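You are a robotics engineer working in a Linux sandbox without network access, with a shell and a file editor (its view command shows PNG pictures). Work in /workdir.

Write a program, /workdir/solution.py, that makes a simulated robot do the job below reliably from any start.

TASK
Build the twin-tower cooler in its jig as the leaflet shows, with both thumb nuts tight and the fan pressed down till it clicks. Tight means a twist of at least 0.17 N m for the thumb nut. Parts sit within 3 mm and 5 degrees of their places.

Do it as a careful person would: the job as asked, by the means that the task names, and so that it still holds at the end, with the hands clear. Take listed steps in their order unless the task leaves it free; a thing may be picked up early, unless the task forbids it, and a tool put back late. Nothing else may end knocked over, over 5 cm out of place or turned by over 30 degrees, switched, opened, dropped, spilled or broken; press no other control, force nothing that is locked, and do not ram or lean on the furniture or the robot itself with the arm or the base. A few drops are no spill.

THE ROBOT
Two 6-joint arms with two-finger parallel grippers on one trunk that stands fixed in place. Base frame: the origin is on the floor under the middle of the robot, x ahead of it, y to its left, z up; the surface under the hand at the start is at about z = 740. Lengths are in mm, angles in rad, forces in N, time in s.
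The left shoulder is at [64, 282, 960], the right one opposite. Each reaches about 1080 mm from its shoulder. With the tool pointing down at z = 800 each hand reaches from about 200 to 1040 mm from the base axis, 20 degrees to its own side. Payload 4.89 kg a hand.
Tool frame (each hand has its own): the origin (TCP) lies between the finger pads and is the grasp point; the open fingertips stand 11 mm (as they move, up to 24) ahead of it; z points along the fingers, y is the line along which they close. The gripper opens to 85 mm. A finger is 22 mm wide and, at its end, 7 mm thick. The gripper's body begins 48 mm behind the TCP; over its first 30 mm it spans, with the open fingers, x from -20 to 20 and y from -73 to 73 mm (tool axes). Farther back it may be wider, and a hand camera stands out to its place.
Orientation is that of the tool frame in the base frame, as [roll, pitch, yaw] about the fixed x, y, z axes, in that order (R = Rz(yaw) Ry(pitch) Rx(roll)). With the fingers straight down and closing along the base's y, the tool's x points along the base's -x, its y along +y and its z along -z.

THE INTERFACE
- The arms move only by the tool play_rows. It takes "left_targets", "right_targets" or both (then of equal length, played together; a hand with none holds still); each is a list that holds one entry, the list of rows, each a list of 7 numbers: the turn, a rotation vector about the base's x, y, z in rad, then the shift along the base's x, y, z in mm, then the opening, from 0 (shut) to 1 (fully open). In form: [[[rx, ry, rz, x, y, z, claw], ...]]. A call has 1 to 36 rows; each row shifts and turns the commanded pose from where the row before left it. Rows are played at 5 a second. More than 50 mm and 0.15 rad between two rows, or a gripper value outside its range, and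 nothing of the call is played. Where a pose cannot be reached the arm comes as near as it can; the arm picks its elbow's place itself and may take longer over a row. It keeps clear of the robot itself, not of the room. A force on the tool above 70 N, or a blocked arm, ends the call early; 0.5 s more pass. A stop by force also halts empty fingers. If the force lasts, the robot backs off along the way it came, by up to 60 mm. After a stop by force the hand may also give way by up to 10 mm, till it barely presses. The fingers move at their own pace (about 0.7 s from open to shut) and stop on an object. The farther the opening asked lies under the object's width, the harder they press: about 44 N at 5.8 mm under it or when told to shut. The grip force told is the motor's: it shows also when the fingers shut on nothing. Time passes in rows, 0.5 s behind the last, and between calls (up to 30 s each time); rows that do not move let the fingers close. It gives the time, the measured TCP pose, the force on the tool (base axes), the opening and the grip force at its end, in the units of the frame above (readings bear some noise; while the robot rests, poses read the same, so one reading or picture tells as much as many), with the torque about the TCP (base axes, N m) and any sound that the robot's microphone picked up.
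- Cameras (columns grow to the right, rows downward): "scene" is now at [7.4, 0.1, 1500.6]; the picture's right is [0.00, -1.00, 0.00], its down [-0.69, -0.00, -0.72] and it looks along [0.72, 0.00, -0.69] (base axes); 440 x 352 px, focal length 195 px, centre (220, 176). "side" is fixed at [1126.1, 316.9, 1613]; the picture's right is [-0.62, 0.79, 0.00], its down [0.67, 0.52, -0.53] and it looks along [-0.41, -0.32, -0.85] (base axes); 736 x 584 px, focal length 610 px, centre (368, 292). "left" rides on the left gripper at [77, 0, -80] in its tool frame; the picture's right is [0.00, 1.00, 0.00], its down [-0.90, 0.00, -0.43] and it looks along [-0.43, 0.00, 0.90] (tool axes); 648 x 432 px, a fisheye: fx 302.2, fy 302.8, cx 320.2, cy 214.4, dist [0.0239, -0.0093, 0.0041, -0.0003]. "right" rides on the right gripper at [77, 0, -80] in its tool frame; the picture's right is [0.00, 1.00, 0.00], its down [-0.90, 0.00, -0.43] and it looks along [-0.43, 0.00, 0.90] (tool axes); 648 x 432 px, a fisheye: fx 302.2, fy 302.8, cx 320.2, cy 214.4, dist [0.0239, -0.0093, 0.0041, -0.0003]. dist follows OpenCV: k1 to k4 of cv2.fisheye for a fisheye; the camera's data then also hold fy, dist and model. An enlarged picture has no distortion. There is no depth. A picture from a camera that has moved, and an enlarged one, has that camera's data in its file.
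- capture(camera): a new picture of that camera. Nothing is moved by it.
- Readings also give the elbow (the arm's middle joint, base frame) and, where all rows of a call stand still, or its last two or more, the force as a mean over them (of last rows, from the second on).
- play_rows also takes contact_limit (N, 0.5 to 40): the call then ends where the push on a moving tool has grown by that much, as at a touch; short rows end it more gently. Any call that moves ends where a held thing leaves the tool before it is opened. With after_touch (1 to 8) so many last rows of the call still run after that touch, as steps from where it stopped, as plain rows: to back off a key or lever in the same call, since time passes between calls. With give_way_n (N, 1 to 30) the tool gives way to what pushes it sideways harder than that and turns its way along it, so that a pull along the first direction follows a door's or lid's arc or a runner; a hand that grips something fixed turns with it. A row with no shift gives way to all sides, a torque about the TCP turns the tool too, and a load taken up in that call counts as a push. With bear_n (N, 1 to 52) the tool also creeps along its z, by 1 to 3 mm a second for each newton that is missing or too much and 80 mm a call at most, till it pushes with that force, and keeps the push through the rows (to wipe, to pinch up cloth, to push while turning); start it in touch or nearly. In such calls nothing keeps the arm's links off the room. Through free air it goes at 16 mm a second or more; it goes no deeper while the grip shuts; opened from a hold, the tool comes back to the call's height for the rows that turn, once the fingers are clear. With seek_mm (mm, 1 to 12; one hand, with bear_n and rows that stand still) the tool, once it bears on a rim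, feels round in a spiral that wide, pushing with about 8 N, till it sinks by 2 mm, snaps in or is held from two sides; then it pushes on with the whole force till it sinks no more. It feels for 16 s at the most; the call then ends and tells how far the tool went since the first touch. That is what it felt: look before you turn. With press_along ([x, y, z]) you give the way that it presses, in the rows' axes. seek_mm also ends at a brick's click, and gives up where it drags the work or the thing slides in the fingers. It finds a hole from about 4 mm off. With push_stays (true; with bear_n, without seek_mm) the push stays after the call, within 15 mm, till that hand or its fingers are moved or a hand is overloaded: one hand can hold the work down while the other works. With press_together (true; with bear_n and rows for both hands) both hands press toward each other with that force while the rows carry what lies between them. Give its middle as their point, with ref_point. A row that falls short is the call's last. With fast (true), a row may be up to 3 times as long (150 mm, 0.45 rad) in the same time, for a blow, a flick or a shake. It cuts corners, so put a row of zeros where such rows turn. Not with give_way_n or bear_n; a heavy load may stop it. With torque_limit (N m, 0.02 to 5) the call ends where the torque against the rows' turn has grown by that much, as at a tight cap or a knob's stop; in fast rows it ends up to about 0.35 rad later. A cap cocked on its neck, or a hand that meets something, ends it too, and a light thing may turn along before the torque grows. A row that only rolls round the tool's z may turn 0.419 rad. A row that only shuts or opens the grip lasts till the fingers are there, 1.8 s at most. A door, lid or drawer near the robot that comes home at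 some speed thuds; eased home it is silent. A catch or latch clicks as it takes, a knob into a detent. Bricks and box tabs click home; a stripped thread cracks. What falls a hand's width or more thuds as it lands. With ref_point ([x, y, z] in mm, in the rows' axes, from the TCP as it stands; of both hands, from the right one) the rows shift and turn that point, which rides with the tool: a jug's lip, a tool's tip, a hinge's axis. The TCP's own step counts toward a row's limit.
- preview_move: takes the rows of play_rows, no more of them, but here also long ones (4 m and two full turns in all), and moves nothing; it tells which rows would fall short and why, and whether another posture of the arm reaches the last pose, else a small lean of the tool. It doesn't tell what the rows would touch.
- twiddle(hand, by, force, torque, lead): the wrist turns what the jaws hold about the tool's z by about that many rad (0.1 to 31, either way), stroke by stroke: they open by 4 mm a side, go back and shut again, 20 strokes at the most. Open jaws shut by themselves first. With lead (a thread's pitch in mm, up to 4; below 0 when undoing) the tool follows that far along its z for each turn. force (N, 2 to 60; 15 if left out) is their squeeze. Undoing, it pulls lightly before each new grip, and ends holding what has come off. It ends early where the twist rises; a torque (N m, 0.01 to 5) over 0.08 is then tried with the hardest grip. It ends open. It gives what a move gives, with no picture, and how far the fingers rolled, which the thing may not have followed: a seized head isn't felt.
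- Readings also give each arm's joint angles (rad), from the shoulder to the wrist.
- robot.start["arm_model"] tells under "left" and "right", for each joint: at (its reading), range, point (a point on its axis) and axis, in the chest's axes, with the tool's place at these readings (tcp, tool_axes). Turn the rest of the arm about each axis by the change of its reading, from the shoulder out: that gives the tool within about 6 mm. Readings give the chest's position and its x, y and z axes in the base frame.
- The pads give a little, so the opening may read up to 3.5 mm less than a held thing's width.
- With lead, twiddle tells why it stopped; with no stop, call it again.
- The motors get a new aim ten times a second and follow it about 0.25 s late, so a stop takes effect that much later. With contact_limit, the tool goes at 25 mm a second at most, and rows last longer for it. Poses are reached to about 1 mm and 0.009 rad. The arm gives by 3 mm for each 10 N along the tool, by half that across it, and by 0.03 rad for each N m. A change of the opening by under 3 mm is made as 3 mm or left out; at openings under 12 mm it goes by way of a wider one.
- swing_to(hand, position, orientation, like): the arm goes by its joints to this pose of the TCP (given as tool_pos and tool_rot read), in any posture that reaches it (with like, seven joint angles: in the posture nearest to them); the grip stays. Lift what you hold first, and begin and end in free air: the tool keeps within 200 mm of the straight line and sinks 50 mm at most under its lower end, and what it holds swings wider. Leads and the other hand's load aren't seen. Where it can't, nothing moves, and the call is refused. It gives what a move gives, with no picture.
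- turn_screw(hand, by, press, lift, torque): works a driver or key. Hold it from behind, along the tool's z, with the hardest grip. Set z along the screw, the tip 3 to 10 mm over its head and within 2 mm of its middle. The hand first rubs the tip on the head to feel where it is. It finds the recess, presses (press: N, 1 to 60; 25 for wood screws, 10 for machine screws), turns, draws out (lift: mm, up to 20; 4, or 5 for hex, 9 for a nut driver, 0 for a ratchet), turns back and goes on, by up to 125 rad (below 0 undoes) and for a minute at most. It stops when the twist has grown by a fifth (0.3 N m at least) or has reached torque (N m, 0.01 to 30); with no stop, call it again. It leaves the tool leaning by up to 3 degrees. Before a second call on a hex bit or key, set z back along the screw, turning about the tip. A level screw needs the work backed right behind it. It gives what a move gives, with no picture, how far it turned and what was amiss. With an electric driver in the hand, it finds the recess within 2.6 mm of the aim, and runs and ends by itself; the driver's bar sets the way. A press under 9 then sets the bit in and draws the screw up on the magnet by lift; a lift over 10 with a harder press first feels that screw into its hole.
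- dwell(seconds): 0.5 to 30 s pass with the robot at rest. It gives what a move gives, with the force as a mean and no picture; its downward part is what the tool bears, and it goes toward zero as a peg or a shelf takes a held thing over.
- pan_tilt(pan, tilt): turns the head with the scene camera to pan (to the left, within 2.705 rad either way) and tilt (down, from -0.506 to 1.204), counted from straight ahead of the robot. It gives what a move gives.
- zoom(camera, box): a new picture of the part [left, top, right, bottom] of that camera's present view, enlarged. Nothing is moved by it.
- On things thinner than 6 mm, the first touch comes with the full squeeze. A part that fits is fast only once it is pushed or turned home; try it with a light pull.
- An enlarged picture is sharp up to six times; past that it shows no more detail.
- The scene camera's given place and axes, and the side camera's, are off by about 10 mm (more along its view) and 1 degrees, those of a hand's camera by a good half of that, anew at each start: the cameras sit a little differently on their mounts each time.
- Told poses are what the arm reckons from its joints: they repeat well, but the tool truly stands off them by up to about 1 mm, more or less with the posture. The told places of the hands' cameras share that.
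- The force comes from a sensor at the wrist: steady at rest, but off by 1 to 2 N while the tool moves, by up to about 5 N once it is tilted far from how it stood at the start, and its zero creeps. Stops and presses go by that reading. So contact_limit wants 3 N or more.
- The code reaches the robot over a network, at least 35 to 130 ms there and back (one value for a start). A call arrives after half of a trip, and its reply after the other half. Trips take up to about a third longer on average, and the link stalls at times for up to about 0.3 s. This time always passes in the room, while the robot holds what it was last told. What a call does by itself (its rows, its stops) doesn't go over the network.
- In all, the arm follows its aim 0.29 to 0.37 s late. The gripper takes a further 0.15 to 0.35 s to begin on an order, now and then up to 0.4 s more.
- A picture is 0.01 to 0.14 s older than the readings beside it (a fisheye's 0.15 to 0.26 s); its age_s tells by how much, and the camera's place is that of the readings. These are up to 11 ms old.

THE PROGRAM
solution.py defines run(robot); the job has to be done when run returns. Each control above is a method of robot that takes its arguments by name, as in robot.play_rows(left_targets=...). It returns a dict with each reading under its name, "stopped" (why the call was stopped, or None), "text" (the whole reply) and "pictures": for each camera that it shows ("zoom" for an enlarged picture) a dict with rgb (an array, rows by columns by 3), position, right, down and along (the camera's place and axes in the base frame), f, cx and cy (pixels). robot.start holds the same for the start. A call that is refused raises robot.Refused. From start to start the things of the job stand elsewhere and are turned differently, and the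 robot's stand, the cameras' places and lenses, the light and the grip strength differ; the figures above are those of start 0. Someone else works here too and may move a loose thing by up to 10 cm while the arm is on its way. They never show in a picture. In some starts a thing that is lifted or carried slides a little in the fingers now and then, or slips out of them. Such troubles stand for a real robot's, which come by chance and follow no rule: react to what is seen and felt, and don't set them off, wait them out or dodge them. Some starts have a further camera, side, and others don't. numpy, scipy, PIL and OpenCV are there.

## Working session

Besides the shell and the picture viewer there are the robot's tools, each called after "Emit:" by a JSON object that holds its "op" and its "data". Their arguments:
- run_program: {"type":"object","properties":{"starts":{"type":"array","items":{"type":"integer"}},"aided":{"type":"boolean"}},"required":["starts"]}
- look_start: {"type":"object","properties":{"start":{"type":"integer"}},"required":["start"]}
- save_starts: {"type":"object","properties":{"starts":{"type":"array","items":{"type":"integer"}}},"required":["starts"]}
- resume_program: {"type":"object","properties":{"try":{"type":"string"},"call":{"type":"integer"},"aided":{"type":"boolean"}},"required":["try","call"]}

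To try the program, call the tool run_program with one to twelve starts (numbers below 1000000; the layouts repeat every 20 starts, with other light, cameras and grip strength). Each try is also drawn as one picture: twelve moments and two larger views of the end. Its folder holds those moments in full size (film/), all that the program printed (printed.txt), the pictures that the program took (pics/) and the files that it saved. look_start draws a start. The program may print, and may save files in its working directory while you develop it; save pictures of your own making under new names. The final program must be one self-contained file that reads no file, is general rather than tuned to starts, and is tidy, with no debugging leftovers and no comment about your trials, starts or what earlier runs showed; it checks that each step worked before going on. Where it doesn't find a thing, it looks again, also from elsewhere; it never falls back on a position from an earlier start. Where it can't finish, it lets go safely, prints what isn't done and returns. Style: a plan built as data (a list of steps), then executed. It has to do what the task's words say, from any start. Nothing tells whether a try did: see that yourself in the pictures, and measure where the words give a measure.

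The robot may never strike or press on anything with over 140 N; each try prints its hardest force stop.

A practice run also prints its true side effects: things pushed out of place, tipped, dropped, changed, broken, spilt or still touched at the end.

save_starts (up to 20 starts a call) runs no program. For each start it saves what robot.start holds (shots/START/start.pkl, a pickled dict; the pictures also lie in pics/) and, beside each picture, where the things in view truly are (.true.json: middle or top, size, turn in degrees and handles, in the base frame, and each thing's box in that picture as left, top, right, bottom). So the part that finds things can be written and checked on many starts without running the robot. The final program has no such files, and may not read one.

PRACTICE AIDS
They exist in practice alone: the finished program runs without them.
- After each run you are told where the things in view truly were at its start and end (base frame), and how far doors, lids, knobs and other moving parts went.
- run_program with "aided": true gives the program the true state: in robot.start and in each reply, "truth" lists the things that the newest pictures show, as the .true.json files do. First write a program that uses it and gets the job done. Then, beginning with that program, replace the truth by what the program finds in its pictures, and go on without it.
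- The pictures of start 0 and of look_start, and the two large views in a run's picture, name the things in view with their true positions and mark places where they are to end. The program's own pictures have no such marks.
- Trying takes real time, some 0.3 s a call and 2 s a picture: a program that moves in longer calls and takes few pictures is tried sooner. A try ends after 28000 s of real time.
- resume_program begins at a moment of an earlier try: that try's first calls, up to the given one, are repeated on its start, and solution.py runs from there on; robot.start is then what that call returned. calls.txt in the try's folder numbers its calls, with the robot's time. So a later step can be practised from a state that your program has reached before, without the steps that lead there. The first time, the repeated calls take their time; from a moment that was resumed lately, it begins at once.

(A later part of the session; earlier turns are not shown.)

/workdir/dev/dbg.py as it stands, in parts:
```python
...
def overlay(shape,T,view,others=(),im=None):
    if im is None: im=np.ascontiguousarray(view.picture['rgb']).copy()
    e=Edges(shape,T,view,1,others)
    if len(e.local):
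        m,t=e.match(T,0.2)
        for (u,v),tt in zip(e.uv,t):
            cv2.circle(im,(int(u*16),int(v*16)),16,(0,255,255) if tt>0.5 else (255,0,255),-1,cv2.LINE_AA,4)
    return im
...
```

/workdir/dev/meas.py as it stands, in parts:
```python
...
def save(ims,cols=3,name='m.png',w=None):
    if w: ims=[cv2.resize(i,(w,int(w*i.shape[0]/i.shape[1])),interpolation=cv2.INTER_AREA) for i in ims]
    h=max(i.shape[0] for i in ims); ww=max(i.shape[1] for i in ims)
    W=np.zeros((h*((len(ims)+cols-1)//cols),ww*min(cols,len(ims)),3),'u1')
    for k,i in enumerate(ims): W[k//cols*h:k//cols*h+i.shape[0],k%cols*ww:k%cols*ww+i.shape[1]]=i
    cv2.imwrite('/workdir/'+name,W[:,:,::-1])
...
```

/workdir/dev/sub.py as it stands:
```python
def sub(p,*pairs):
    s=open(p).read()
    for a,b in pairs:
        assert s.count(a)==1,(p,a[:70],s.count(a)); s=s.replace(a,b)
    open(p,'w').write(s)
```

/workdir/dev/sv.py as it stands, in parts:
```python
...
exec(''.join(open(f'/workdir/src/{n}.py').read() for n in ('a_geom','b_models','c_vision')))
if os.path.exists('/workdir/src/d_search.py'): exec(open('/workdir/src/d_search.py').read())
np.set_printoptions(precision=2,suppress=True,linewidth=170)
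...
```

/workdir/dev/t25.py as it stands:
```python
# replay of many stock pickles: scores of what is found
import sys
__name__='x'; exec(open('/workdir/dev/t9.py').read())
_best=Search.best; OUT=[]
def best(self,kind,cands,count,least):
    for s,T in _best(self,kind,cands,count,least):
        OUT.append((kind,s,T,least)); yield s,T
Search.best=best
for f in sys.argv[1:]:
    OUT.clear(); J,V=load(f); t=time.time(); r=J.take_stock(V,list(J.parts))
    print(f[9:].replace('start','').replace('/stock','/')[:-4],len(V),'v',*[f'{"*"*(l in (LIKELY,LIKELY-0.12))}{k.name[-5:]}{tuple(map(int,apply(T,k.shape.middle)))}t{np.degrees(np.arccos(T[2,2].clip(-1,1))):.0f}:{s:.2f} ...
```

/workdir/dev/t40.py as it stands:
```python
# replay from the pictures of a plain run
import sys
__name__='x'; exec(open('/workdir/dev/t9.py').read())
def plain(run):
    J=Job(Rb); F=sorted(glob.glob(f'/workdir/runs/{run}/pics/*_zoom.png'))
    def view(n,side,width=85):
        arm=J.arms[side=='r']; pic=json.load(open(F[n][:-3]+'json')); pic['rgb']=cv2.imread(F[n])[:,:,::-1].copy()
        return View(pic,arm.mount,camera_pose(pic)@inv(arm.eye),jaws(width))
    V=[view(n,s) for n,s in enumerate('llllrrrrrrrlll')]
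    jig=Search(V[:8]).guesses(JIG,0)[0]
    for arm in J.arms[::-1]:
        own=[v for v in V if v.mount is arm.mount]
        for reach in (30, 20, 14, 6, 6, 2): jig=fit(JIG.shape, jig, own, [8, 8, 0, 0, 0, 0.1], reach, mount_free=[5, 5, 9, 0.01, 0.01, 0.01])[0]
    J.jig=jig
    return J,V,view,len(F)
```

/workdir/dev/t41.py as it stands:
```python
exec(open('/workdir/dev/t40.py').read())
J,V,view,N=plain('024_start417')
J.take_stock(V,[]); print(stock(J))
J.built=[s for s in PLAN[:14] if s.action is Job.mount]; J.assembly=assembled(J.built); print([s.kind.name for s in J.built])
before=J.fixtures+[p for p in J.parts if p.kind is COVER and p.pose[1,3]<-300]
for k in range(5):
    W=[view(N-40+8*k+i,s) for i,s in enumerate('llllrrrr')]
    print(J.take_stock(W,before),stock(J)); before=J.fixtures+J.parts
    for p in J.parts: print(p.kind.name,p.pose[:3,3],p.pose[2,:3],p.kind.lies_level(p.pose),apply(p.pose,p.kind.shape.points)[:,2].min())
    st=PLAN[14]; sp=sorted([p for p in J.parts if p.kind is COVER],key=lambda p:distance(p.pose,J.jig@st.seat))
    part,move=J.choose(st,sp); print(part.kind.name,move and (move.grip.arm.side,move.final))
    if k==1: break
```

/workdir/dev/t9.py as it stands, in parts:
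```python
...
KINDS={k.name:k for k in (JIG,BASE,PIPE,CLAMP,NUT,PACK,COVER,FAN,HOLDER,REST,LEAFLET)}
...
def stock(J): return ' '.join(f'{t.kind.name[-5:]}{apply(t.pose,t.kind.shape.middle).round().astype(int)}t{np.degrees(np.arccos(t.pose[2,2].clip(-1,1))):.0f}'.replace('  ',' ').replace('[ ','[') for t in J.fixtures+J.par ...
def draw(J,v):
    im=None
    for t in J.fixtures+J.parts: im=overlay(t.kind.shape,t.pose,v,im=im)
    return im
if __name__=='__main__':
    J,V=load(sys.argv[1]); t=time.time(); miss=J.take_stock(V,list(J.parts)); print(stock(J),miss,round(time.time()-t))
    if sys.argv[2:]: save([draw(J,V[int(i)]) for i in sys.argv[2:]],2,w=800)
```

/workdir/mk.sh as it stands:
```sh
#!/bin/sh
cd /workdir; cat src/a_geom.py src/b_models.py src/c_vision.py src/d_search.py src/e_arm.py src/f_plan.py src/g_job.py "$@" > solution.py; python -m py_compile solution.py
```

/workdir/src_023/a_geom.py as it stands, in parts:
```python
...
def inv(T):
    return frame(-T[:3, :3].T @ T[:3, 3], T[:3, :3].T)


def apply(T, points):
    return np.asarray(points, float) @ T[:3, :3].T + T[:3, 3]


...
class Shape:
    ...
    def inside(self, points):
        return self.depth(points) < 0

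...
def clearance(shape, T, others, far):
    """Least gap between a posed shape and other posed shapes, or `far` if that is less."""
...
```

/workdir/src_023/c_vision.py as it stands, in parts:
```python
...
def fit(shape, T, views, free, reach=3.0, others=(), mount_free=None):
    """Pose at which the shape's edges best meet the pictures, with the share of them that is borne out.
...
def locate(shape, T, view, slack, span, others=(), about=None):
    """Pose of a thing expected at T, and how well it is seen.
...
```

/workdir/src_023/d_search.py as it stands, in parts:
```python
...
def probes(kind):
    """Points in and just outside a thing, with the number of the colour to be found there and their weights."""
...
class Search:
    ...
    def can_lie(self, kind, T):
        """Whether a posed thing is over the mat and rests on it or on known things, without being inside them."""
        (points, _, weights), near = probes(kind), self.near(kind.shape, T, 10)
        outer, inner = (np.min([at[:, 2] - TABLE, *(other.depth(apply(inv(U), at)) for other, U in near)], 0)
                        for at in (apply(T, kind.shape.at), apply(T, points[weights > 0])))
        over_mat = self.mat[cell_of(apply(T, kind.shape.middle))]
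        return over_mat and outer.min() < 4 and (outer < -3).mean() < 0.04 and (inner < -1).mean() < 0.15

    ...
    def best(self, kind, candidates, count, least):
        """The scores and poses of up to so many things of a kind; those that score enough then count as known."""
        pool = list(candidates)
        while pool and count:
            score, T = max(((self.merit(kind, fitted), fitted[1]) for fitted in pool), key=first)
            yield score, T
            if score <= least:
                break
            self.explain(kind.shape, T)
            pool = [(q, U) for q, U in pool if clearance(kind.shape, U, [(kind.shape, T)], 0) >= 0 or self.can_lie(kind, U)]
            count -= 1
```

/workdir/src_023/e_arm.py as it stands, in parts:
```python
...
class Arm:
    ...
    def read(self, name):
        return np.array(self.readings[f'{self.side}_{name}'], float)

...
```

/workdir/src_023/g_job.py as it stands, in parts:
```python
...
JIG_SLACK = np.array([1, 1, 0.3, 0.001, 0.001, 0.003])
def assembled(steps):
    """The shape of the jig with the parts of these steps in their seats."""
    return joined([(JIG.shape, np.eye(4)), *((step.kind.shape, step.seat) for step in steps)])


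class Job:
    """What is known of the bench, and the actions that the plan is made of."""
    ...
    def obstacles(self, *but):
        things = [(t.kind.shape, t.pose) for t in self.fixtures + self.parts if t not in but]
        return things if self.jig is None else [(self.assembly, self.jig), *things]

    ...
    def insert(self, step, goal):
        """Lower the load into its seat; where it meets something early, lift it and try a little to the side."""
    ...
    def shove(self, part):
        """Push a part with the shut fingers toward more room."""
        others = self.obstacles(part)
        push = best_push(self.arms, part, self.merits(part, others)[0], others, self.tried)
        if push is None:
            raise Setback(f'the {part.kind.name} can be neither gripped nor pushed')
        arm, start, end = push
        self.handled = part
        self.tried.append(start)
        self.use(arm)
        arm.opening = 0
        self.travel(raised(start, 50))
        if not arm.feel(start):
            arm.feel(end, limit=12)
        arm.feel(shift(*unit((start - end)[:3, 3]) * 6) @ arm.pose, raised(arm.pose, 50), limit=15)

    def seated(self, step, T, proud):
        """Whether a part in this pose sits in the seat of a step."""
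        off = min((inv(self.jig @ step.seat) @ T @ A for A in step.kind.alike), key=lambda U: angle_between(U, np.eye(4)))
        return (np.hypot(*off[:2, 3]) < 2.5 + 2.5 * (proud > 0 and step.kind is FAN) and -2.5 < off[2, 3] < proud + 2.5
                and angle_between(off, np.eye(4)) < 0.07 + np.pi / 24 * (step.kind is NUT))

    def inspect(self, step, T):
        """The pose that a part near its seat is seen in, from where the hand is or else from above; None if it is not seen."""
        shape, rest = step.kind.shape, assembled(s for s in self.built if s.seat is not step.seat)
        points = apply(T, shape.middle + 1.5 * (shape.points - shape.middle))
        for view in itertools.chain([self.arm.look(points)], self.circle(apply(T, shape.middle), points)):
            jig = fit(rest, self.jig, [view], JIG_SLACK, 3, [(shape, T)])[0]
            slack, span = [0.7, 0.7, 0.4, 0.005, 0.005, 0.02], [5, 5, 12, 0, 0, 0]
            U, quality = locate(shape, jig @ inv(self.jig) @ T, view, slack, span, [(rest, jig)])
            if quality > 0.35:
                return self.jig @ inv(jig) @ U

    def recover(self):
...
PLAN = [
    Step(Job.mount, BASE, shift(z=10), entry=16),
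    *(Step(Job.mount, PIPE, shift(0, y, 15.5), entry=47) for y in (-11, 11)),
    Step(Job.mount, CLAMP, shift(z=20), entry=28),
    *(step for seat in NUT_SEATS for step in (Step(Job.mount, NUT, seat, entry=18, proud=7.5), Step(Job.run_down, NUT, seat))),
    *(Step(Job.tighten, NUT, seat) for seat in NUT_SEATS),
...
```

```bash
cd /workdir; python - <<'E'
import sys; sys.path.insert(0,'dev')
from sub import sub
sub('src/d_search.py',
("""        pool = list(candidates)
""","""        pool, (points, _, weights) = list(candidates), probes(kind)
"""),
("""            pool = [(q, U) for q, U in pool if clearance(kind.shape, U, [(kind.shape, T)], 0) >= 0 or self.can_lie(kind, U)]
""","""            pool = [(q, U) for q, U in pool if kind.shape.inside(apply(inv(T) @ U, points[weights > 0])).mean() < 0.15]
"""))
sub('src/g_job.py',
("""        others = self.obstacles(part)
        push = best_push""","""        self.handled, others = part, self.obstacles(part)
        push = best_push"""),
("""        arm, start, end = push
        self.handled = part
""","""        arm, start, end = push
"""))
E
python - <<'E'
exec(open('/workdir/dev/t9.py').read().replace("if __name__=='__main__'","if 0"))
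for k in KINDS.values():
    t=time.time(); p,_,w=probes(k); print(k.name,(w>0).sum(),k.shape.inside(p[w>0]).mean(),round(time.time()-t,2))
E
time python dev/t41.py | cut -c1-200; tail -48 runs/024_start419/calls.txt | awk '{printf "%s:%s:%s ", $1,$2,substr($4,1,4)}'
```

```text
jig 60 1.0 0.03
grooved base 60 1.0 0.03
heat pipe 60 1.0 0.03
clamp block 60 1.0 0.02
thumb nut 60 1.0 0.01
fin pack 60 1.0 0.0
tower cover 60 1.0 0.0
fan 60 1.0 0.01
pipe holder 60 1.0 0.03
fan rest 60 1.0 0.01
leaflet 60 1.0 0.0
aflet[978 58 872]t0 older[714 291 760]t0  rest[560 266 752]t0  pipe[736 288 802]t1  pipe[670 296 801]t1 fan[630 -45 765]t101 cover[524 -210 747]t0 cover[635 -368 747]t0  pack[787 -310 756]t0  pack[877
['grooved base', 'heat pipe', 'heat pipe', 'clamp block', 'thumb nut', 'thumb nut', 'fin pack', 'fin pack', 'fin pack', 'fin pack']
([array([519.23,  59.15, 757.25]), array([ 541.13, -182.13,  747.17])], np.True_) aflet[978 58 872]t0 older[714 291 760]t0  rest[560 266 752]t0 cover[635 -368 747]t0 fan[519 59 757]t90 cover[541 -182 
tower cover [ 635.24 -367.63  740.12] [0. 0. 1.] True 740.1207626109187
fan [466.43  59.37 757.25] [-1.  0.  0.] True 738.4464272973927
tower cover [ 541.13 -182.13  740.17] [0. 0. 1.] True 740.1731690755524
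tower cover ('left', np.True_)
([], np.True_) aflet[978 58 872]t0 older[714 291 760]t0  rest[560 266 752]t0 fan[519 59 757]t90 cover[541 -182 747]t0 cover[635 -368 747]t0
fan [466.53  59.39 756.99] [-1.  0.  0.] True 738.1866892915484
tower cover [ 541.18 -182.2   740.17] [0. 0. 1.] True 740.1656098203562
tower cover [ 635.31 -367.71  740.07] [0. 0. 1.] True 740.0717857014148
tower cover ('left', np.True_)
290:847.0:play 291:847.4:zoom 292:853.7:play 293:858.6:play 294:858.6:zoom 295:860.0:play 296:862.8:play 297:865.5:play 298:868.2:play 299:870.0:play 300:871.5:play 301:871.9:zoom 302:873.4:play 303:874.5:play 304:877.0:play 305:882.0:play 306:882.1:zoom 307:885.4:play 308:885.5:zoom 309:888.6:play 310:888.7:zoom 311:892.0:play 312:892.1:zoom 313:896.0:play 314:899.3:play 315:899.3:zoom 316:902.6:play 317:902.7:zoom 318:905.8:play 319:905.9:zoom 320:909.2:play 321:909.3:zoom 322:913.8:play 323:919.1:play 324:919.2:zoom 325:920.5:play 326:923.5:play 327:926.2:play 328:928.9:play 329:931.6:play 330:934.3:play 331:936.2:play 332:937.9:play 333:938.3:zoom 334:939.7:play 335:940.8:play 336:943.1:play 337:947.4:play 
real	1m15.365s
user	1m17.239s
sys	0m0.943s
```

```bash
cd /workdir; cat > dev/t42.py <<'E'
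exec(open('/workdir/dev/t40.py').read())
J,V,view,N=plain('024_start419')
J.built=[s for s in PLAN if s.action is Job.mount]; J.assembly=assembled(J.built); step=PLAN[-1]
shape, rest = step.kind.shape, assembled(s for s in J.built if s.seat is not step.seat)
ims=[]
for n in (N-11,N-1):
  for side in 'lr':
    v=view(n,side,0); T=J.jig@step.seat
    jig,qj = fit(rest, J.jig, [v], JIG_SLACK, 3, [(shape, T)])
    slack, span = [0.7, 0.7, 0.4, 0.005, 0.005, 0.02], [5, 5, 12, 0, 0, 0]
    U,q=locate(shape, jig @ inv(J.jig) @ T, v, slack, span, [(rest, jig)])
    _,q0=fit(shape,jig @ inv(J.jig) @ T,[v],np.array(slack),2,[(rest,jig)])
    print(n,side,round(qj,2),(jig-J.jig)[:3,3],round(q,2),round(q0,2),(inv(jig@step.seat)@U)[:3,3],J.seated(step,J.jig@inv(jig)@U,0))
    ims.append(overlay(shape,U,v,[(rest,jig)]))
save(ims,4,w=380)
E
python dev/t42.py; for r in 416 410; do awk '{printf "%s:%s:%s ", $1,$2,substr($4,1,1)}' runs/024_start$r/calls.txt | cut -d' ' -f70-150; done
```

```text
60 l 0.74 [-0.12 -0.12 -0.1 ] 0.77 0.68 [-1.08 -0.27 -4.47] False
60 r 0.26 [-1.44 -2.53 -0.03] 0.63 0.48 [-3.24 -6.8  -6.78] False
70 l 0.73 [-0.21 -0.34 -0.07] 0.71 0.71 [ 0.57 -0.29 -0.39] True
70 r 0.26 [-2.01 -2.74 -0.23] 0.63 0.5 [ 4.09  0.31 12.96] False
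70:165.1:z 71:166.9:p 72:171.9:p 73:173.6:p 74:174.8:p 75:176.7:p 76:178.0:p 77:178.2:z 78:181.7:p 79:181.8:z 80:183.3:p 81:186.0:p 82:187.5:p 83:188.7:p 84:191.2:p 85:195.2:p 86:195.2:z 87:197.1:p 88:202.0:p 89:203.8:p 90:204.9:p 91:206.6:p 92:207.9:p 93:208.2:z 94:215.6:p 95:221.3:p 96:221.4:z 97:222.9:p 98:225.6:p 99:226.9:p 100:228.1:p 101:229.4:p 102:233.5:p 103:233.5:z 104:237.6:p 105:242.2:p 106:243.6:p 107:244.7:p 108:246.6:p 109:247.6:p 110:248.7:p 111:251.2:p 112:256.0:p 113:259.3:p 114:259.4:z 115:262.7:p 116:262.8:z 117:265.9:p 118:266.0:z 119:269.4:p 120:269.4:z 121:273.4:p 122:276.7:p 123:276.8:z 124:280.1:p 125:280.2:z 126:283.3:p 127:283.4:z 128:286.8:p 129:286.8:z 130:320.3:p 131:320.4:z 132:323.9:p 133:324.0:z 134:327.6:p 135:327.6:z 136:362.9:p 137:363.0:z 138:364.4:p 139:367.2:p 140:368.7:p 141:369.9:p 142:371.2:p 143:375.5:p 144:375.5:z 145:377.2:p 146:380.8:p 147:381.9:p 148:383.0:p 149:384.9:p 150:385.2:z
70:163.6:p 71:166.1:p 72:170.0:p 73:170.1:z 74:172.0:p 75:176.9:p 76:178.7:p 77:179.8:p 78:181.7:p 79:181.9:z 80:186.4:p 81:186.7:z 82:188.2:p 83:190.7:p 84:192.2:p 85:193.3:p 86:194.6:p 87:199.8:p 88:200.0:z 89:201.7:p 90:205.4:p 91:206.9:p 92:208.1:p 93:209.8:p 94:210.1:z 95:217.7:p 96:217.8:z 97:219.2:p 98:222.0:p 99:223.3:p 100:224.4:p 101:225.3:p 102:226.5:p 103:229.0:p 104:233.6:p 105:233.7:z 106:237.1:p 107:237.2:z 108:240.3:p 109:240.5:z 110:243.8:p 111:244.0:z 112:247.9:p 113:250.5:p 114:250.6:z 115:253.9:p 116:254.1:z 117:257.2:p 118:257.4:z 119:260.8:p 120:260.9:z 121:289.8:p 122:294.7:p 123:294.8:z 124:298.6:p 125:298.7:z 126:302.3:p 127:302.4:z 128:334.5:p 129:334.6:z 130:336.0:p 131:338.5:p 132:340.5:p 133:341.6:p 134:342.9:p 135:348.5:p 136:348.6:z 137:350.1:p 138:353.0:p 139:354.3:p 140:355.5:p 141:357.2:p 142:357.6:z 143:363.9:p 144:364.0:z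 145:365.4:p 146:367.9:p 147:379.8:p 148:391.6:p 149:404.4:p 150:416.2:p
```

View /workdir/m.png

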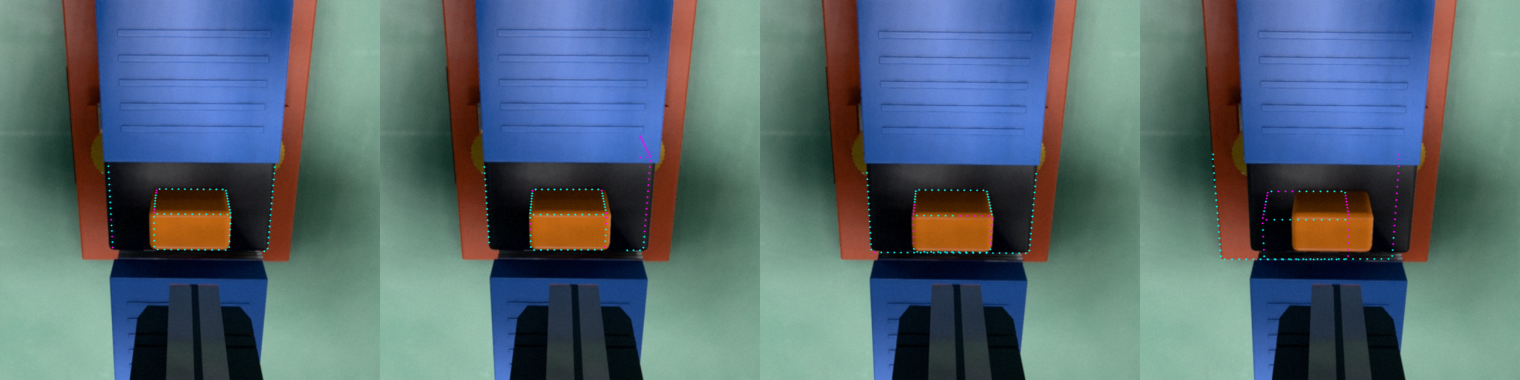

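```bash
cd /workdir; python - <<'E'
import sys; sys.path.insert(0,'dev')
from sub import sub
sub('src/g_job.py',
("""            if quality > 0.35:
                return self.jig @ inv(jig) @ U
""","""            if quality > 0.35 and apply(U - jig @ step.seat, shape.middle)[2] > -2.5:
                return self.jig @ inv(jig) @ U
"""))
E
cat > dev/t43.py <<'E'
import glob,cv2,numpy as np,sys
ims=[]
for a in sys.argv[1:]:
    run,call=a.split(':'); calls=[l.split() for l in open(f'/workdir/runs/{run}/calls.txt')]
    z=[int(c[0]) for c in calls if c[3]=='zoom']; F=sorted(glob.glob(f'/workdir/runs/{run}/pics/*_zoom.png'))
    im=cv2.resize(cv2.imread(F[z.index(int(call))]),(375,375)); cv2.putText(im,a[9:],(5,22),0,0.7,(0,255,255),2); ims.append(im)
while len(ims)%4: ims.append(ims[0]*0)
cv2.imwrite('/workdir/m.png',np.vstack([np.hstack(ims[i:i+4]) for i in range(0,len(ims),4)]))
E
python dev/t43.py 024_start416:96 024_start416:103 024_start416:137 024_start416:144 024_start410:96 024_start410:123 024_start410:125 024_start410:129
```

```text
(no output)
```

View /workdir/m.png

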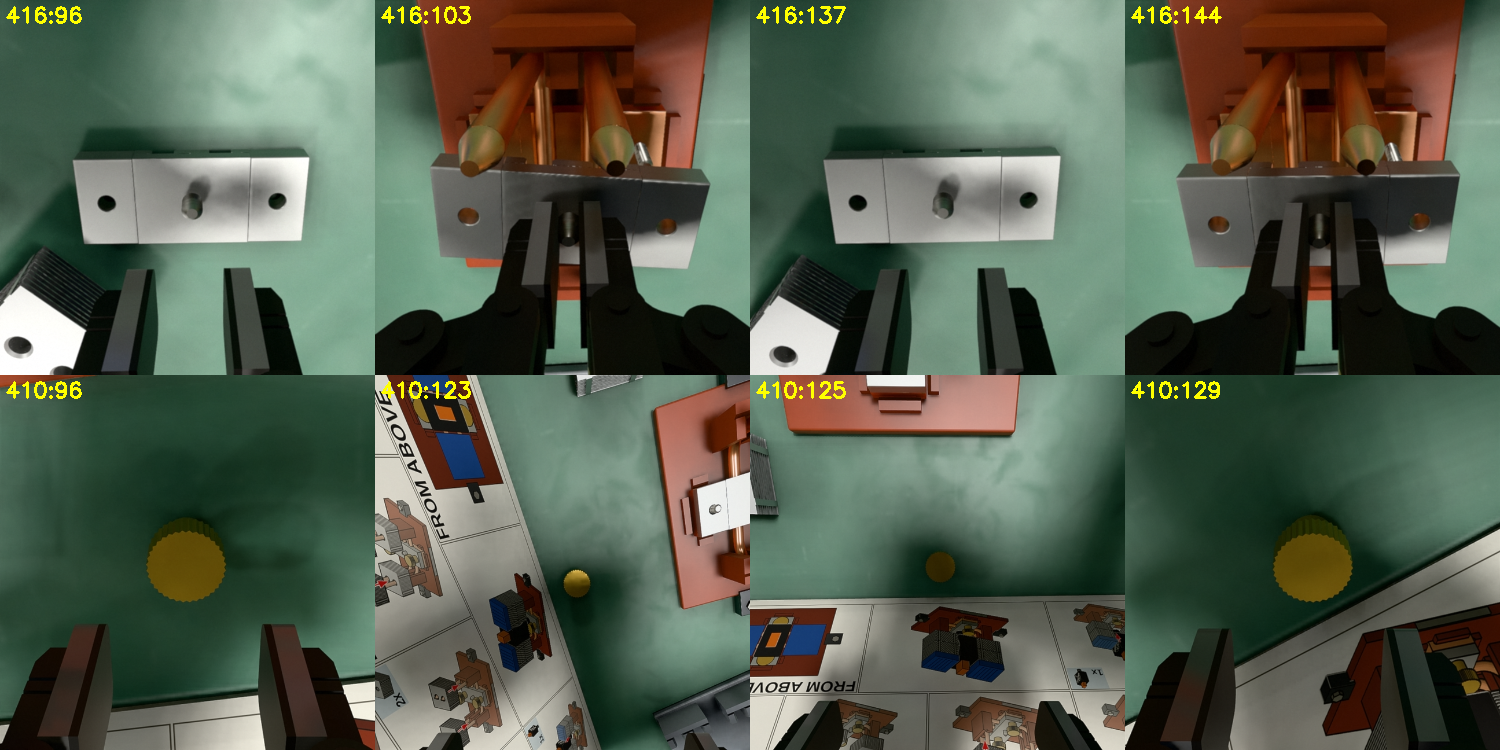

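```bash
cd /workdir; L=$(ls runs/021_start30[1-9]/stock0*.pkl | grep -v stock001 | head -16); A=$(echo $L | tr ' ' '\n' | awk 'NR%2'); B=$(echo $L | tr ' ' '\n' | awk 'NR%2==0'); timeout 560 python dev/t25.py $A > /tmp/a1 2>&1 & timeout 560 python dev/t25.py $B > /tmp/a2 2>&1; wait; cat /tmp/a1 /tmp/a2 | sort | sed 's/\*aflet[^ ]* //; s/\*older[^ ]* //; s/\* rest[^ ]* //' | cut -c1-170; ./mk.sh; rm -rf src_025; cp -r src src_025; md5sum solution.py; awk 'length>130' solution.py
```

```text
301/002 31 v fan(762,117,765)t74:0.55  pack(739,-173,755)t0:0.58  45s
303/036 8 v * pack(779,-286,755)t0:0.66  29s
303/037 11 v * pack(779,-286,755)t0:0.66  36s
303/050 8 v *fan(609,99,759)t90:0.70  26s
303/051 11 v *fan(609,99,759)t90:0.72  31s
305/014 8 v  pack(938,-131,755)t0:0.57  pack(850,-139,754)t0:0.56 *block(582,114,750)t0:0.74  25s
305/015 11 v  pack(741,-100,754)t0:0.57  pack(938,-131,755)t0:0.57  pack(850,-139,754)t0:0.56 *block(582,113,750)t0:0.79  33s
305/020 8 v *b nut(874,40,751)t180:0.69  26s
305/021 11 v *b nut(874,39,751)t180:0.68  29s
306/003 8 v * base(776,-16,774)t53:0.57  38s
306/004 19 v * base(775,-16,774)t53:0.57  56s
306/005 8 v * base(776,-16,774)t53:0.57  34s
306/006 19 v * base(775,-16,774)t53:0.57  57s
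306/007 8 v * base(776,-16,774)t53:0.57  34s
306/008 22 v * base(775,-16,775)t53:0.56  62s
306/009 8 v * base(776,-16,774)t53:0.58  37s
3a5e3927c0292678215942c99bca007e  solution.py
```

Emit:
{"op": "run_program", "data": {"starts": [417,420,421,422,423,424,425,426,427,428]}}

```text
start 417: the program ran to its end; ended at 1382 s after 473 calls; force stops 0; side effects: none; picture: runs/025_start417/film.png
truly, at the start (base frame, mm): grooved base middle [608.0, 182.0, 754.0], turned 93.0 degrees; clamp block middle [517.0, -69.0, 750.0], turned 114.0 degrees; u-shaped heat pipe middle [670.0, 295.0, 801.0], turned -96.0 degrees; u-shaped heat pipe middle [735.0, 288.0, 801.0], turned -96.0 degrees; fin pack middle [764.0, -81.0, 755.0], turned -135.0 degrees; fin pack middle [650.0, -133.0, 755.0], turned -76.0 degrees; fin pack middle [878.0, -233.0, 755.0], turned -73.0 degrees; fin pack middle [788.0, -309.0, 755.0], turned 33.0 degrees; tower cover middle [525.0, -209.0, 747.0], turned 1.0 degrees; tower cover middle [636.0, -367.0, 747.0], turned -30.0 degrees; thumb nut middle [789.0, 66.0, 751.0], turned -84.0 degrees; thumb nut middle [688.0, -216.0, 751.0], turned -18.0 degrees; tower fan middle [630.0, -44.0, 766.0], turned -90.0 degrees; fan rest middle [560.0, 265.0, 753.0], turned -90.0 degrees; pipe holder middle [714.0, 290.0, 760.0], turned -96.0 degrees; cooler leaflet middle [976.0, 58.0, 873.0], turned -81.0 degrees
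truly, at the end (base frame, mm): grooved base middle [680.0, 50.0, 764.0], turned 90.0 degrees; clamp block middle [680.0, 50.0, 770.0], turned 91.0 degrees; u-shaped heat pipe middle [669.0, 50.0, 809.0], turned -90.0 degrees; u-shaped heat pipe middle [691.0, 50.0, 809.0], turned -90.0 degrees; fin pack middle [680.0, 96.0, 809.0], turned 90.0 degrees; fin pack middle [681.0, 4.0, 809.0], turned -90.0 degrees; fin pack middle [681.0, 96.0, 839.0], turned -90.0 degrees; fin pack middle [681.0, 4.0, 839.0], turned 90.0 degrees; tower cover middle [680.0, 96.0, 861.0], turned 90.0 degrees; tower cover middle [680.0, 4.0, 861.0], turned -89.0 degrees; thumb nut middle [647.0, 50.0, 781.0], turned -8.0 degrees; thumb nut middle [713.0, 50.0, 781.0], turned 120.0 degrees; tower fan middle [680.0, 50.0, 823.0], turned -90.0 degrees
Setback: a part slipped out of the right hand
Setback: a part slipped out of the right hand
The cooler is built.

start 420: the program ran to its end; ended at 1354 s after 451 calls; force stops 1, the hardest at 84 N; side effects: none; picture: runs/025_start420/film.png
truly, at the start (base frame, mm): grooved base middle [645.0, -44.0, 754.0], turned -91.0 degrees; clamp block middle [654.0, 48.0, 750.0], turned 82.0 degrees; u-shaped heat pipe middle [858.0, 272.0, 801.0], turned -90.0 degrees; u-shaped heat pipe middle [924.0, 272.0, 801.0], turned -90.0 degrees; fin pack middle [652.0, -182.0, 755.0], turned -87.0 degrees; fin pack middle [965.0, -12.0, 755.0], turned -100.0 degrees; fin pack middle [866.0, -122.0, 755.0], turned 8.0 degrees; fin pack middle [987.0, -231.0, 755.0], turned -96.0 degrees; tower cover middle [857.0, -346.0, 747.0], turned 26.0 degrees; tower cover middle [776.0, -223.0, 747.0], turned 98.0 degrees;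 thumb nut middle [642.0, -363.0, 751.0], turned 132.0 degrees; thumb nut middle [640.0, -260.0, 751.0], turned 11.0 degrees; tower fan middle [754.0, 160.0, 775.0], turned -24.0 degrees; fan rest middle [716.0, 168.0, 753.0], turned -59.0 degrees; pipe holder middle [902.0, 272.0, 760.0], turned -90.0 degrees
truly, at the end (base frame, mm): grooved base middle [830.0, 50.0, 764.0], turned -89.0 degrees; clamp block middle [830.0, 49.0, 770.0], turned 91.0 degrees; u-shaped heat pipe middle [841.0, 50.0, 809.0], turned 90.0 degrees; u-shaped heat pipe middle [819.0, 50.0, 809.0], turned -90.0 degrees; fin pack middle [830.0, 96.0, 839.0], turned -90.0 degrees; fin pack middle [830.0, 4.0, 809.0], turned -90.0 degrees; fin pack middle [830.0, 96.0, 809.0], turned -90.0 degrees; fin pack middle [829.0, 4.0, 839.0], turned -90.0 degrees; tower cover middle [829.0, 4.0, 861.0], turned 90.0 degrees; tower cover middle [830.0, 95.0, 861.0], turned 90.0 degrees; thumb nut middle [863.0, 50.0, 781.0], turned -152.0 degrees; thumb nut middle [797.0, 49.0, 781.0], turned 91.0 degrees; tower fan middle [830.0, 49.0, 823.0], turned 90.0 degrees
Setback: the left arm did not get there (stopped in row 3 (left hand): the force on the tool passed its limit at 84 N (the readings are from after the stop); the commanded pose is now the measured one)
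Setback: the fin pack is not where it was
Setback: a part slipped out of the right hand
The cooler is built.

start 421: the program ran to its end; ended at 970 s after 330 calls; force stops 0; side effects: none; picture: runs/025_start421/film.png
truly, at the start (base frame, mm): grooved base middle [486.0, 369.0, 754.0], turned 1.0 degrees; clamp block middle [532.0, 116.0, 750.0], turned -83.0 degrees; u-shaped heat pipe middle [650.0, 421.0, 801.0], turned -98.0 degrees; u-shaped heat pipe middle [716.0, 412.0, 801.0], turned -98.0 degrees; fin pack middle [854.0, -143.0, 755.0], turned -143.0 degrees; fin pack middle [515.0, 2.0, 755.0], turned -108.0 degrees; fin pack middle [733.0, -87.0, 755.0], turned 113.0 degrees; fin pack middle [740.0, -174.0, 755.0], turned -88.0 degrees; tower cover middle [650.0, -225.0, 747.0], turned -129.0 degrees; tower cover middle [527.0, -142.0, 747.0], turned -32.0 degrees; thumb nut middle [610.0, -57.0, 751.0], turned 179.0 degrees; thumb nut middle [498.0, 221.0, 751.0], turned 42.0 degrees; tower fan middle [762.0, 118.0, 766.0], turned -16.0 degrees; fan rest middle [560.0, 365.0, 753.0], turned -90.0 degrees; pipe holder middle [694.0, 415.0, 760.0], turned -98.0 degrees
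truly, at the end (base frame, mm): grooved base middle [680.0, 150.0, 764.0], turned 91.0 degrees; clamp block middle [681.0, 150.0, 770.0], turned -90.0 degrees; u-shaped heat pipe middle [669.0, 150.0, 809.0], turned -90.0 degrees; u-shaped heat pipe middle [691.0, 150.0, 809.0], turned -90.0 degrees; fin pack middle [681.0, 104.0, 839.0], turned -90.0 degrees; fin pack middle [680.0, 196.0, 809.0], turned -90.0 degrees; fin pack middle [680.0, 104.0, 809.0], turned 90.0 degrees; fin pack middle [680.0, 196.0, 839.0], turned -90.0 degrees; tower cover middle [680.0, 104.0, 861.0], turned -90.0 degrees; tower cover middle [680.0, 196.0, 861.0], turned -90.0 degrees; thumb nut middle [713.0, 150.0, 781.0], turned -107.0 degrees; thumb nut middle [647.0, 149.0, 781.0], turned 116.0 degrees; tower fan middle [681.0, 150.0, 823.0], turned -90.0 degrees; fan rest middle [560.0, 365.0, 753.0], turned -90.0 degrees
The cooler is built.

start 422: the program ran to its end; ended at 893 s after 305 calls; force stops 0; side effects: none; picture: runs/025_start422/film.png
truly, at the start (base frame, mm): grooved base middle [534.0, 60.0, 754.0], turned 79.0 degrees; clamp block middle [530.0, 204.0, 750.0], turned 115.0 degrees; u-shaped heat pipe middle [675.0, 387.0, 801.0], turned -87.0 degrees; u-shaped heat pipe middle [741.0, 391.0, 801.0], turned -87.0 degrees; fin pack middle [751.0, -113.0, 755.0], turned -42.0 degrees; fin pack middle [696.0, 7.0, 755.0], turned -59.0 degrees; fin pack middle [654.0, -280.0, 755.0], turned 173.0 degrees; fin pack middle [576.0, -195.0, 755.0], turned -21.0 degrees; tower cover middle [583.0, -33.0, 747.0], turned 54.0 degrees; tower cover middle [495.0, -163.0, 747.0], turned -178.0 degrees; thumb nut middle [505.0, -2.0, 751.0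], turned 14.0 degrees; thumb nut middle [770.0, 270.0, 751.0], turned 168.0 degrees; tower fan middle [574.0, 362.0, 775.0], turned 12.0 degrees; fan rest middle [540.0, 359.0, 753.0], turned -54.0 degrees; pipe holder middle [719.0, 389.0, 760.0], turned -87.0 degrees
truly, at the end (base frame, mm): grooved base middle [680.0, 150.0, 764.0], turned 90.0 degrees; clamp block middle [680.0, 150.0, 770.0], turned 91.0 degrees; u-shaped heat pipe middle [692.0, 150.0, 809.0], turned -90.0 degrees; u-shaped heat pipe middle [670.0, 150.0, 809.0], turned -90.0 degrees; fin pack middle [681.0, 104.0, 809.0], turned -90.0 degrees; fin pack middle [681.0, 196.0, 809.0], turned -90.0 degrees; fin pack middle [681.0, 104.0, 839.0], turned 90.0 degrees; fin pack middle [681.0, 196.0, 839.0], turned -90.0 degrees; tower cover middle [680.0, 196.0, 861.0], turned 90.0 degrees; tower cover middle [680.0, 104.0, 861.0], turned -90.0 degrees; thumb nut middle [713.0, 150.0, 781.0], turned 86.0 degrees; thumb nut middle [647.0, 149.0, 781.0], turned -120.0 degrees; tower fan middle [680.0, 150.0, 823.0], turned -90.0 degrees; fan rest middle [539.0, 359.0, 753.0], turned -54.0 degrees
The cooler is built.

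start 423: the program ran to its end; ended at 920 s after 317 calls; force stops 0; side effects: none; picture: runs/025_start423/film.png
truly, at the start (base frame, mm): grooved base middle [645.0, 172.0, 754.0], turned -62.0 degrees; clamp block middle [647.0, 32.0, 750.0], turned -133.0 degrees; u-shaped heat pipe middle [765.0, 325.0, 801.0], turned -54.0 degrees; u-shaped heat pipe middle [818.0, 364.0, 801.0], turned -54.0 degrees; fin pack middle [756.0, -48.0, 755.0], turned -3.0 degrees; fin pack middle [783.0, -282.0, 755.0], turned 37.0 degrees; fin pack middle [872.0, -15.0, 755.0], turned 38.0 degrees; fin pack middle [865.0, -160.0, 755.0], turned -7.0 degrees; tower cover middle [621.0, -96.0, 747.0], turned 99.0 degrees; tower cover middle [706.0, -304.0, 747.0], turned -1.0 degrees; thumb nut middle [588.0, 295.0, 751.0], turned -156.0 degrees; thumb nut middle [679.0, 106.0, 751.0], turned -177.0 degrees; tower fan middle [914.0, 72.0, 759.0], turned 52.0 degrees; fan rest middle [660.0, 315.0, 753.0], turned -90.0 degrees; pipe holder middle [801.0, 351.0, 760.0], turned -54.0 degrees
truly, at the end (base frame, mm): grooved base middle [780.0, 100.0, 764.0], turned -90.0 degrees; clamp block middle [780.0, 100.0, 770.0], turned -90.0 degrees; u-shaped heat pipe middle [791.0, 100.0, 809.0], turned -90.0 degrees; u-shaped heat pipe middle [769.0, 100.0, 809.0], turned -90.0 degrees; fin pack middle [780.0, 54.0, 809.0], turned -90.0 degrees; fin pack middle [781.0, 53.0, 839.0], turned 90.0 degrees; fin pack middle [780.0, 146.0, 809.0], turned 90.0 degrees; fin pack middle [780.0, 146.0, 839.0], turned -90.0 degrees; tower cover middle [781.0, 146.0, 861.0], turned 90.0 degrees; tower cover middle [780.0, 54.0, 861.0], turned 90.0 degrees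; thumb nut middle [813.0, 100.0, 781.0], turned -75.0 degrees; thumb nut middle [747.0, 100.0, 781.0], turned -101.0 degrees; tower fan middle [780.0, 100.0, 823.0], turned 90.0 degrees
The cooler is built.

start 424: the program ran to its end; ended at 1035 s after 363 calls; force stops 0; side effects: none; picture: runs/025_start424/film.png
truly, at the start (base frame, mm): grooved base middle [661.0, -59.0, 754.0], turned 37.0 degrees; clamp block middle [684.0, 52.0, 750.0], turned -86.0 degrees; u-shaped heat pipe middle [805.0, 230.0, 801.0], turned -85.0 degrees; u-shaped heat pipe middle [871.0, 236.0, 801.0], turned -85.0 degrees; fin pack middle [932.0, -115.0, 755.0], turned 180.0 degrees; fin pack middle [994.0, -253.0, 755.0], turned 148.0 degrees; fin pack middle [804.0, -165.0, 755.0], turned 135.0 degrees; fin pack middle [643.0, -183.0, 755.0], turned -178.0 degrees; tower cover middle [765.0, -437.0, 747.0], turned -151.0 degrees; tower cover middle [769.0, -320.0, 747.0], turned 89.0 degrees; thumb nut middle [976.0, -26.0, 751.0], turned -151.0 degrees; thumb nut middle [923.0, -43.0, 751.0], turned 107.0 degrees; tower fan middle [650.0, 175.0, 769.0], turned -100.0 degrees; fan rest middle [676.0, 230.0, 753.0], turned -100.0 degrees; pipe holder middle [849.0, 234.0, 760.0], turned -85.0 degrees
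truly, at the end (base frame, mm): grooved base middle [830.0, 0.0, 764.0], turned 91.0 degrees; clamp block middle [830.0, 0.0, 770.0], turned -90.0 degrees; u-shaped heat pipe middle [841.0, 0.0, 809.0], turned -90.0 degrees; u-shaped heat pipe middle [819.0, 0.0, 809.0], turned -90.0 degrees; fin pack middle [830.0, 46.0, 809.0], turned 90.0 degrees; fin pack middle [830.0, -46.0, 839.0], turned 90.0 degrees; fin pack middle [830.0, -47.0, 809.0], turned 89.0 degrees; fin pack middle [830.0, 46.0, 839.0], turned -90.0 degrees; tower cover middle [830.0, -46.0, 861.0], turned -90.0 degrees; tower cover middle [830.0, 46.0, 861.0], turned 90.0 degrees; thumb nut middle [863.0, 0.0, 781.0], turned -75.0 degrees; thumb nut middle [797.0, 0.0, 781.0], turned 119.0 degrees; tower fan middle [830.0, 0.0, 823.0], turned 90.0 degrees
Setback: a part slipped out of the right hand
The cooler is built.

start 425: the program ran to its end; ended at 1011 s after 334 calls; force stops 0; side effects: none; picture: runs/025_start425/film.png
truly, at the start (base frame, mm): grooved base middle [656.0, 138.0, 754.0], turned -18.0 degrees; clamp block middle [585.0, 115.0, 750.0], turned 179.0 degrees; u-shaped heat pipe middle [773.0, 355.0, 801.0], turned -97.0 degrees; u-shaped heat pipe middle [839.0, 347.0, 801.0], turned -97.0 degrees; fin pack middle [750.0, -10.0, 755.0], turned -71.0 degrees; fin pack middle [939.0, -131.0, 755.0], turned 83.0 degrees; fin pack middle [741.0, -101.0, 755.0], turned -154.0 degrees; fin pack middle [851.0, -140.0, 755.0], turned 51.0 degrees; tower cover middle [697.0, -187.0, 747.0], turned 5.0 degrees; tower cover middle [613.0, -32.0, 747.0], turned -31.0 degrees; thumb nut middle [854.0, 39.0, 751.0], turned 20.0 degrees; thumb nut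 middle [873.0, 242.0, 751.0], turned 43.0 degrees; tower fan middle [618.0, 417.0, 759.0], turned 33.0 degrees; fan rest middle [644.0, 350.0, 753.0], turned -65.0 degrees; pipe holder middle [817.0, 349.0, 760.0], turned -97.0 degrees
truly, at the end (base frame, mm): grooved base middle [780.0, 150.0, 764.0], turned -90.0 degrees; clamp block middle [780.0, 150.0, 770.0], turned -90.0 degrees; u-shaped heat pipe middle [769.0, 150.0, 809.0], turned -90.0 degrees; u-shaped heat pipe middle [791.0, 150.0, 809.0], turned -90.0 degrees; fin pack middle [780.0, 195.0, 809.0], turned -90.0 degrees; fin pack middle [779.0, 104.0, 839.0], turned 90.0 degrees; fin pack middle [780.0, 104.0, 809.0], turned -90.0 degrees; fin pack middle [780.0, 196.0, 839.0], turned 90.0 degrees; tower cover middle [780.0, 104.0, 861.0], turned 90.0 degrees; tower cover middle [780.0, 196.0, 861.0], turned -90.0 degrees; thumb nut middle [747.0, 150.0, 781.0], turned 108.0 degrees; thumb nut middle [813.0, 150.0, 781.0], turned 150.0 degrees; tower fan middle [780.0, 150.0, 823.0], turned 90.0 degrees
Setback: the tower cover is not where it was
The cooler is built.

start 426: the program ran to its end; ended at 1015 s after 345 calls; force stops 0; side effects: none; picture: runs/025_start426/film.png
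truly, at the start (base frame, mm): grooved base middle [637.0, 84.0, 754.0], turned -81.0 degrees; clamp block middle [570.0, -99.0, 750.0], turned 127.0 degrees; u-shaped heat pipe middle [791.0, 259.0, 801.0], turned -87.0 degrees; u-shaped heat pipe middle [857.0, 262.0, 801.0], turned -87.0 degrees; fin pack middle [794.0, -169.0, 755.0], turned 127.0 degrees; fin pack middle [665.0, -289.0, 755.0], turned -123.0 degrees; fin pack middle [685.0, -139.0, 755.0], turned 27.0 degrees; fin pack middle [862.0, -343.0, 755.0], turned 145.0 degrees; tower cover middle [624.0, -6.0, 747.0], turned -122.0 degrees; tower cover middle [576.0, -202.0, 747.0], turned -59.0 degrees; thumb nut middle [869.0, -91.0, 751.0], turned -149.0 degrees; thumb nut middle [587.0, -381.0, 751.0], turned -100.0 degrees; tower fan middle [708.0, 159.0, 768.0], turned -92.0 degrees; fan rest middle [673.0, 218.0, 753.0], turned -92.0 degrees; pipe holder middle [836.0, 261.0, 760.0], turned -87.0 degrees
truly, at the end (base frame, mm): grooved base middle [780.0, 0.0, 764.0], turned -90.0 degrees; clamp block middle [779.0, -1.0, 770.0], turned 90.0 degrees; u-shaped heat pipe middle [791.0, 0.0, 809.0], turned -90.0 degrees; u-shaped heat pipe middle [769.0, 0.0, 809.0], turned -90.0 degrees; fin pack middle [780.0, -46.0, 809.0], turned 90.0 degrees; fin pack middle [780.0, 46.0, 839.0], turned -90.0 degrees; fin pack middle [781.0, 46.0, 809.0], turned 90.0 degrees; fin pack middle [781.0, -47.0, 839.0], turned 90.0 degrees; tower cover middle [780.0, 46.0, 861.0], turned -90.0 degrees; tower cover middle [780.0, -46.0, 861.0], turned -90.0 degrees; thumb nut middle [747.0, -1.0, 781.0], turned -84.0 degrees; thumb nut middle [813.0, 0.0, 781.0], turned -24.0 degrees; tower fan middle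 [779.0, -1.0, 823.0], turned -90.0 degrees
Setback: a part slipped out of the right hand
The cooler is built.

start 427: the program ran to its end; ended at 864 s after 306 calls; force stops 0; side effects: none; picture: runs/025_start427/film.png
truly, at the start (base frame, mm): grooved base middle [504.0, 232.0, 754.0], turned 152.0 degrees; clamp block middle [414.0, 207.0, 750.0], turned 27.0 degrees; u-shaped heat pipe middle [656.0, 361.0, 801.0], turned -116.0 degrees; u-shaped heat pipe middle [716.0, 332.0, 801.0], turned -116.0 degrees; fin pack middle [456.0, -11.0, 755.0], turned -131.0 degrees; fin pack middle [657.0, -90.0, 755.0], turned 62.0 degrees; fin pack middle [544.0, -155.0, 755.0], turned 47.0 degrees; fin pack middle [646.0, -216.0, 755.0], turned -40.0 degrees; tower cover middle [740.0, -68.0, 747.0], turned -175.0 degrees; tower cover middle [442.0, 85.0, 747.0], turned -91.0 degrees; thumb nut middle [734.0, 76.0, 751.0], turned -144.0 degrees; thumb nut middle [746.0, -144.0, 751.0], turned 121.0 degrees; tower fan middle [446.0, 367.0, 760.0], turned -178.0 degrees; fan rest middle [537.0, 371.0, 753.0], turned -103.0 degrees; pipe holder middle [696.0, 342.0, 760.0], turned -116.0 degrees
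truly, at the end (base frame, mm): grooved base middle [630.0, 100.0, 764.0], turned 91.0 degrees; clamp block middle [631.0, 100.0, 770.0], turned 91.0 degrees; u-shaped heat pipe middle [619.0, 100.0, 809.0], turned -90.0 degrees; u-shaped heat pipe middle [641.0, 100.0, 809.0], turned -90.0 degrees; fin pack middle [630.0, 145.0, 809.0], turned -90.0 degrees; fin pack middle [631.0, 53.0, 809.0], turned 90.0 degrees; fin pack middle [630.0, 146.0, 839.0], turned 90.0 degrees; fin pack middle [631.0, 54.0, 839.0], turned -90.0 degrees; tower cover middle [630.0, 53.0, 861.0], turned -90.0 degrees; tower cover middle [629.0, 146.0, 861.0], turned -90.0 degrees; thumb nut middle [597.0, 99.0, 781.0], turned -35.0 degrees; thumb nut middle [663.0, 100.0, 781.0], turned -160.0 degrees; tower fan middle [631.0, 100.0, 823.0], turned -90.0 degrees; fan rest middle [537.0, 371.0, 753.0], turned -103.0 degrees
The cooler is built.

start 428: the program ran to its end; ended at 1144 s after 385 calls; force stops 0; side effects: none; picture: runs/025_start428/film.png
truly, at the start (base frame, mm): grooved base middle [848.0, 41.0, 754.0], turned -162.0 degrees; clamp block middle [583.0, -5.0, 750.0], turned 25.0 degrees; u-shaped heat pipe middle [767.0, 233.0, 801.0], turned -82.0 degrees; u-shaped heat pipe middle [833.0, 242.0, 801.0], turned -82.0 degrees; fin pack middle [828.0, -162.0, 755.0], turned 143.0 degrees; fin pack middle [807.0, -276.0, 755.0], turned 158.0 degrees; fin pack middle [852.0, -49.0, 755.0], turned -94.0 degrees; fin pack middle [855.0, -365.0, 755.0], turned 177.0 degrees; tower cover middle [642.0, -351.0, 747.0], turned 134.0 degrees; tower cover middle [762.0, -429.0, 747.0], turned -132.0 degrees; thumb nut middle [505.0, 49.0, 751.0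], turned -114.0 degrees; thumb nut middle [732.0, -235.0, 751.0], turned 137.0 degrees; tower fan middle [521.0, 154.0, 768.0], turned -109.0 degrees; fan rest middle [577.0, 209.0, 753.0], turned -109.0 degrees; pipe holder middle [811.0, 239.0, 760.0], turned -82.0 degrees
truly, at the end (base frame, mm): grooved base middle [730.0, 0.0, 764.0], turned -89.0 degrees; clamp block middle [730.0, 0.0, 770.0], turned 91.0 degrees; u-shaped heat pipe middle [741.0, 0.0, 809.0], turned -90.0 degrees; u-shaped heat pipe middle [719.0, 0.0, 809.0], turned -90.0 degrees; fin pack middle [731.0, -46.0, 809.0], turned 90.0 degrees; fin pack middle [731.0, 45.0, 839.0], turned 90.0 degrees; fin pack middle [730.0, 46.0, 809.0], turned -90.0 degrees; fin pack middle [731.0, -46.0, 839.0], turned 90.0 degrees; tower cover middle [730.0, 45.0, 861.0], turned 90.0 degrees; tower cover middle [730.0, -47.0, 861.0], turned -90.0 degrees; thumb nut middle [697.0, -1.0, 781.0], turned -39.0 degrees; thumb nut middle [763.0, 0.0, 781.0], turned 67.0 degrees; tower fan middle [730.0, 0.0, 823.0], turned 90.0 degrees
Setback: a part slipped out of the left hand
Setback: a part slipped out of the right hand
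The cooler is built.
```

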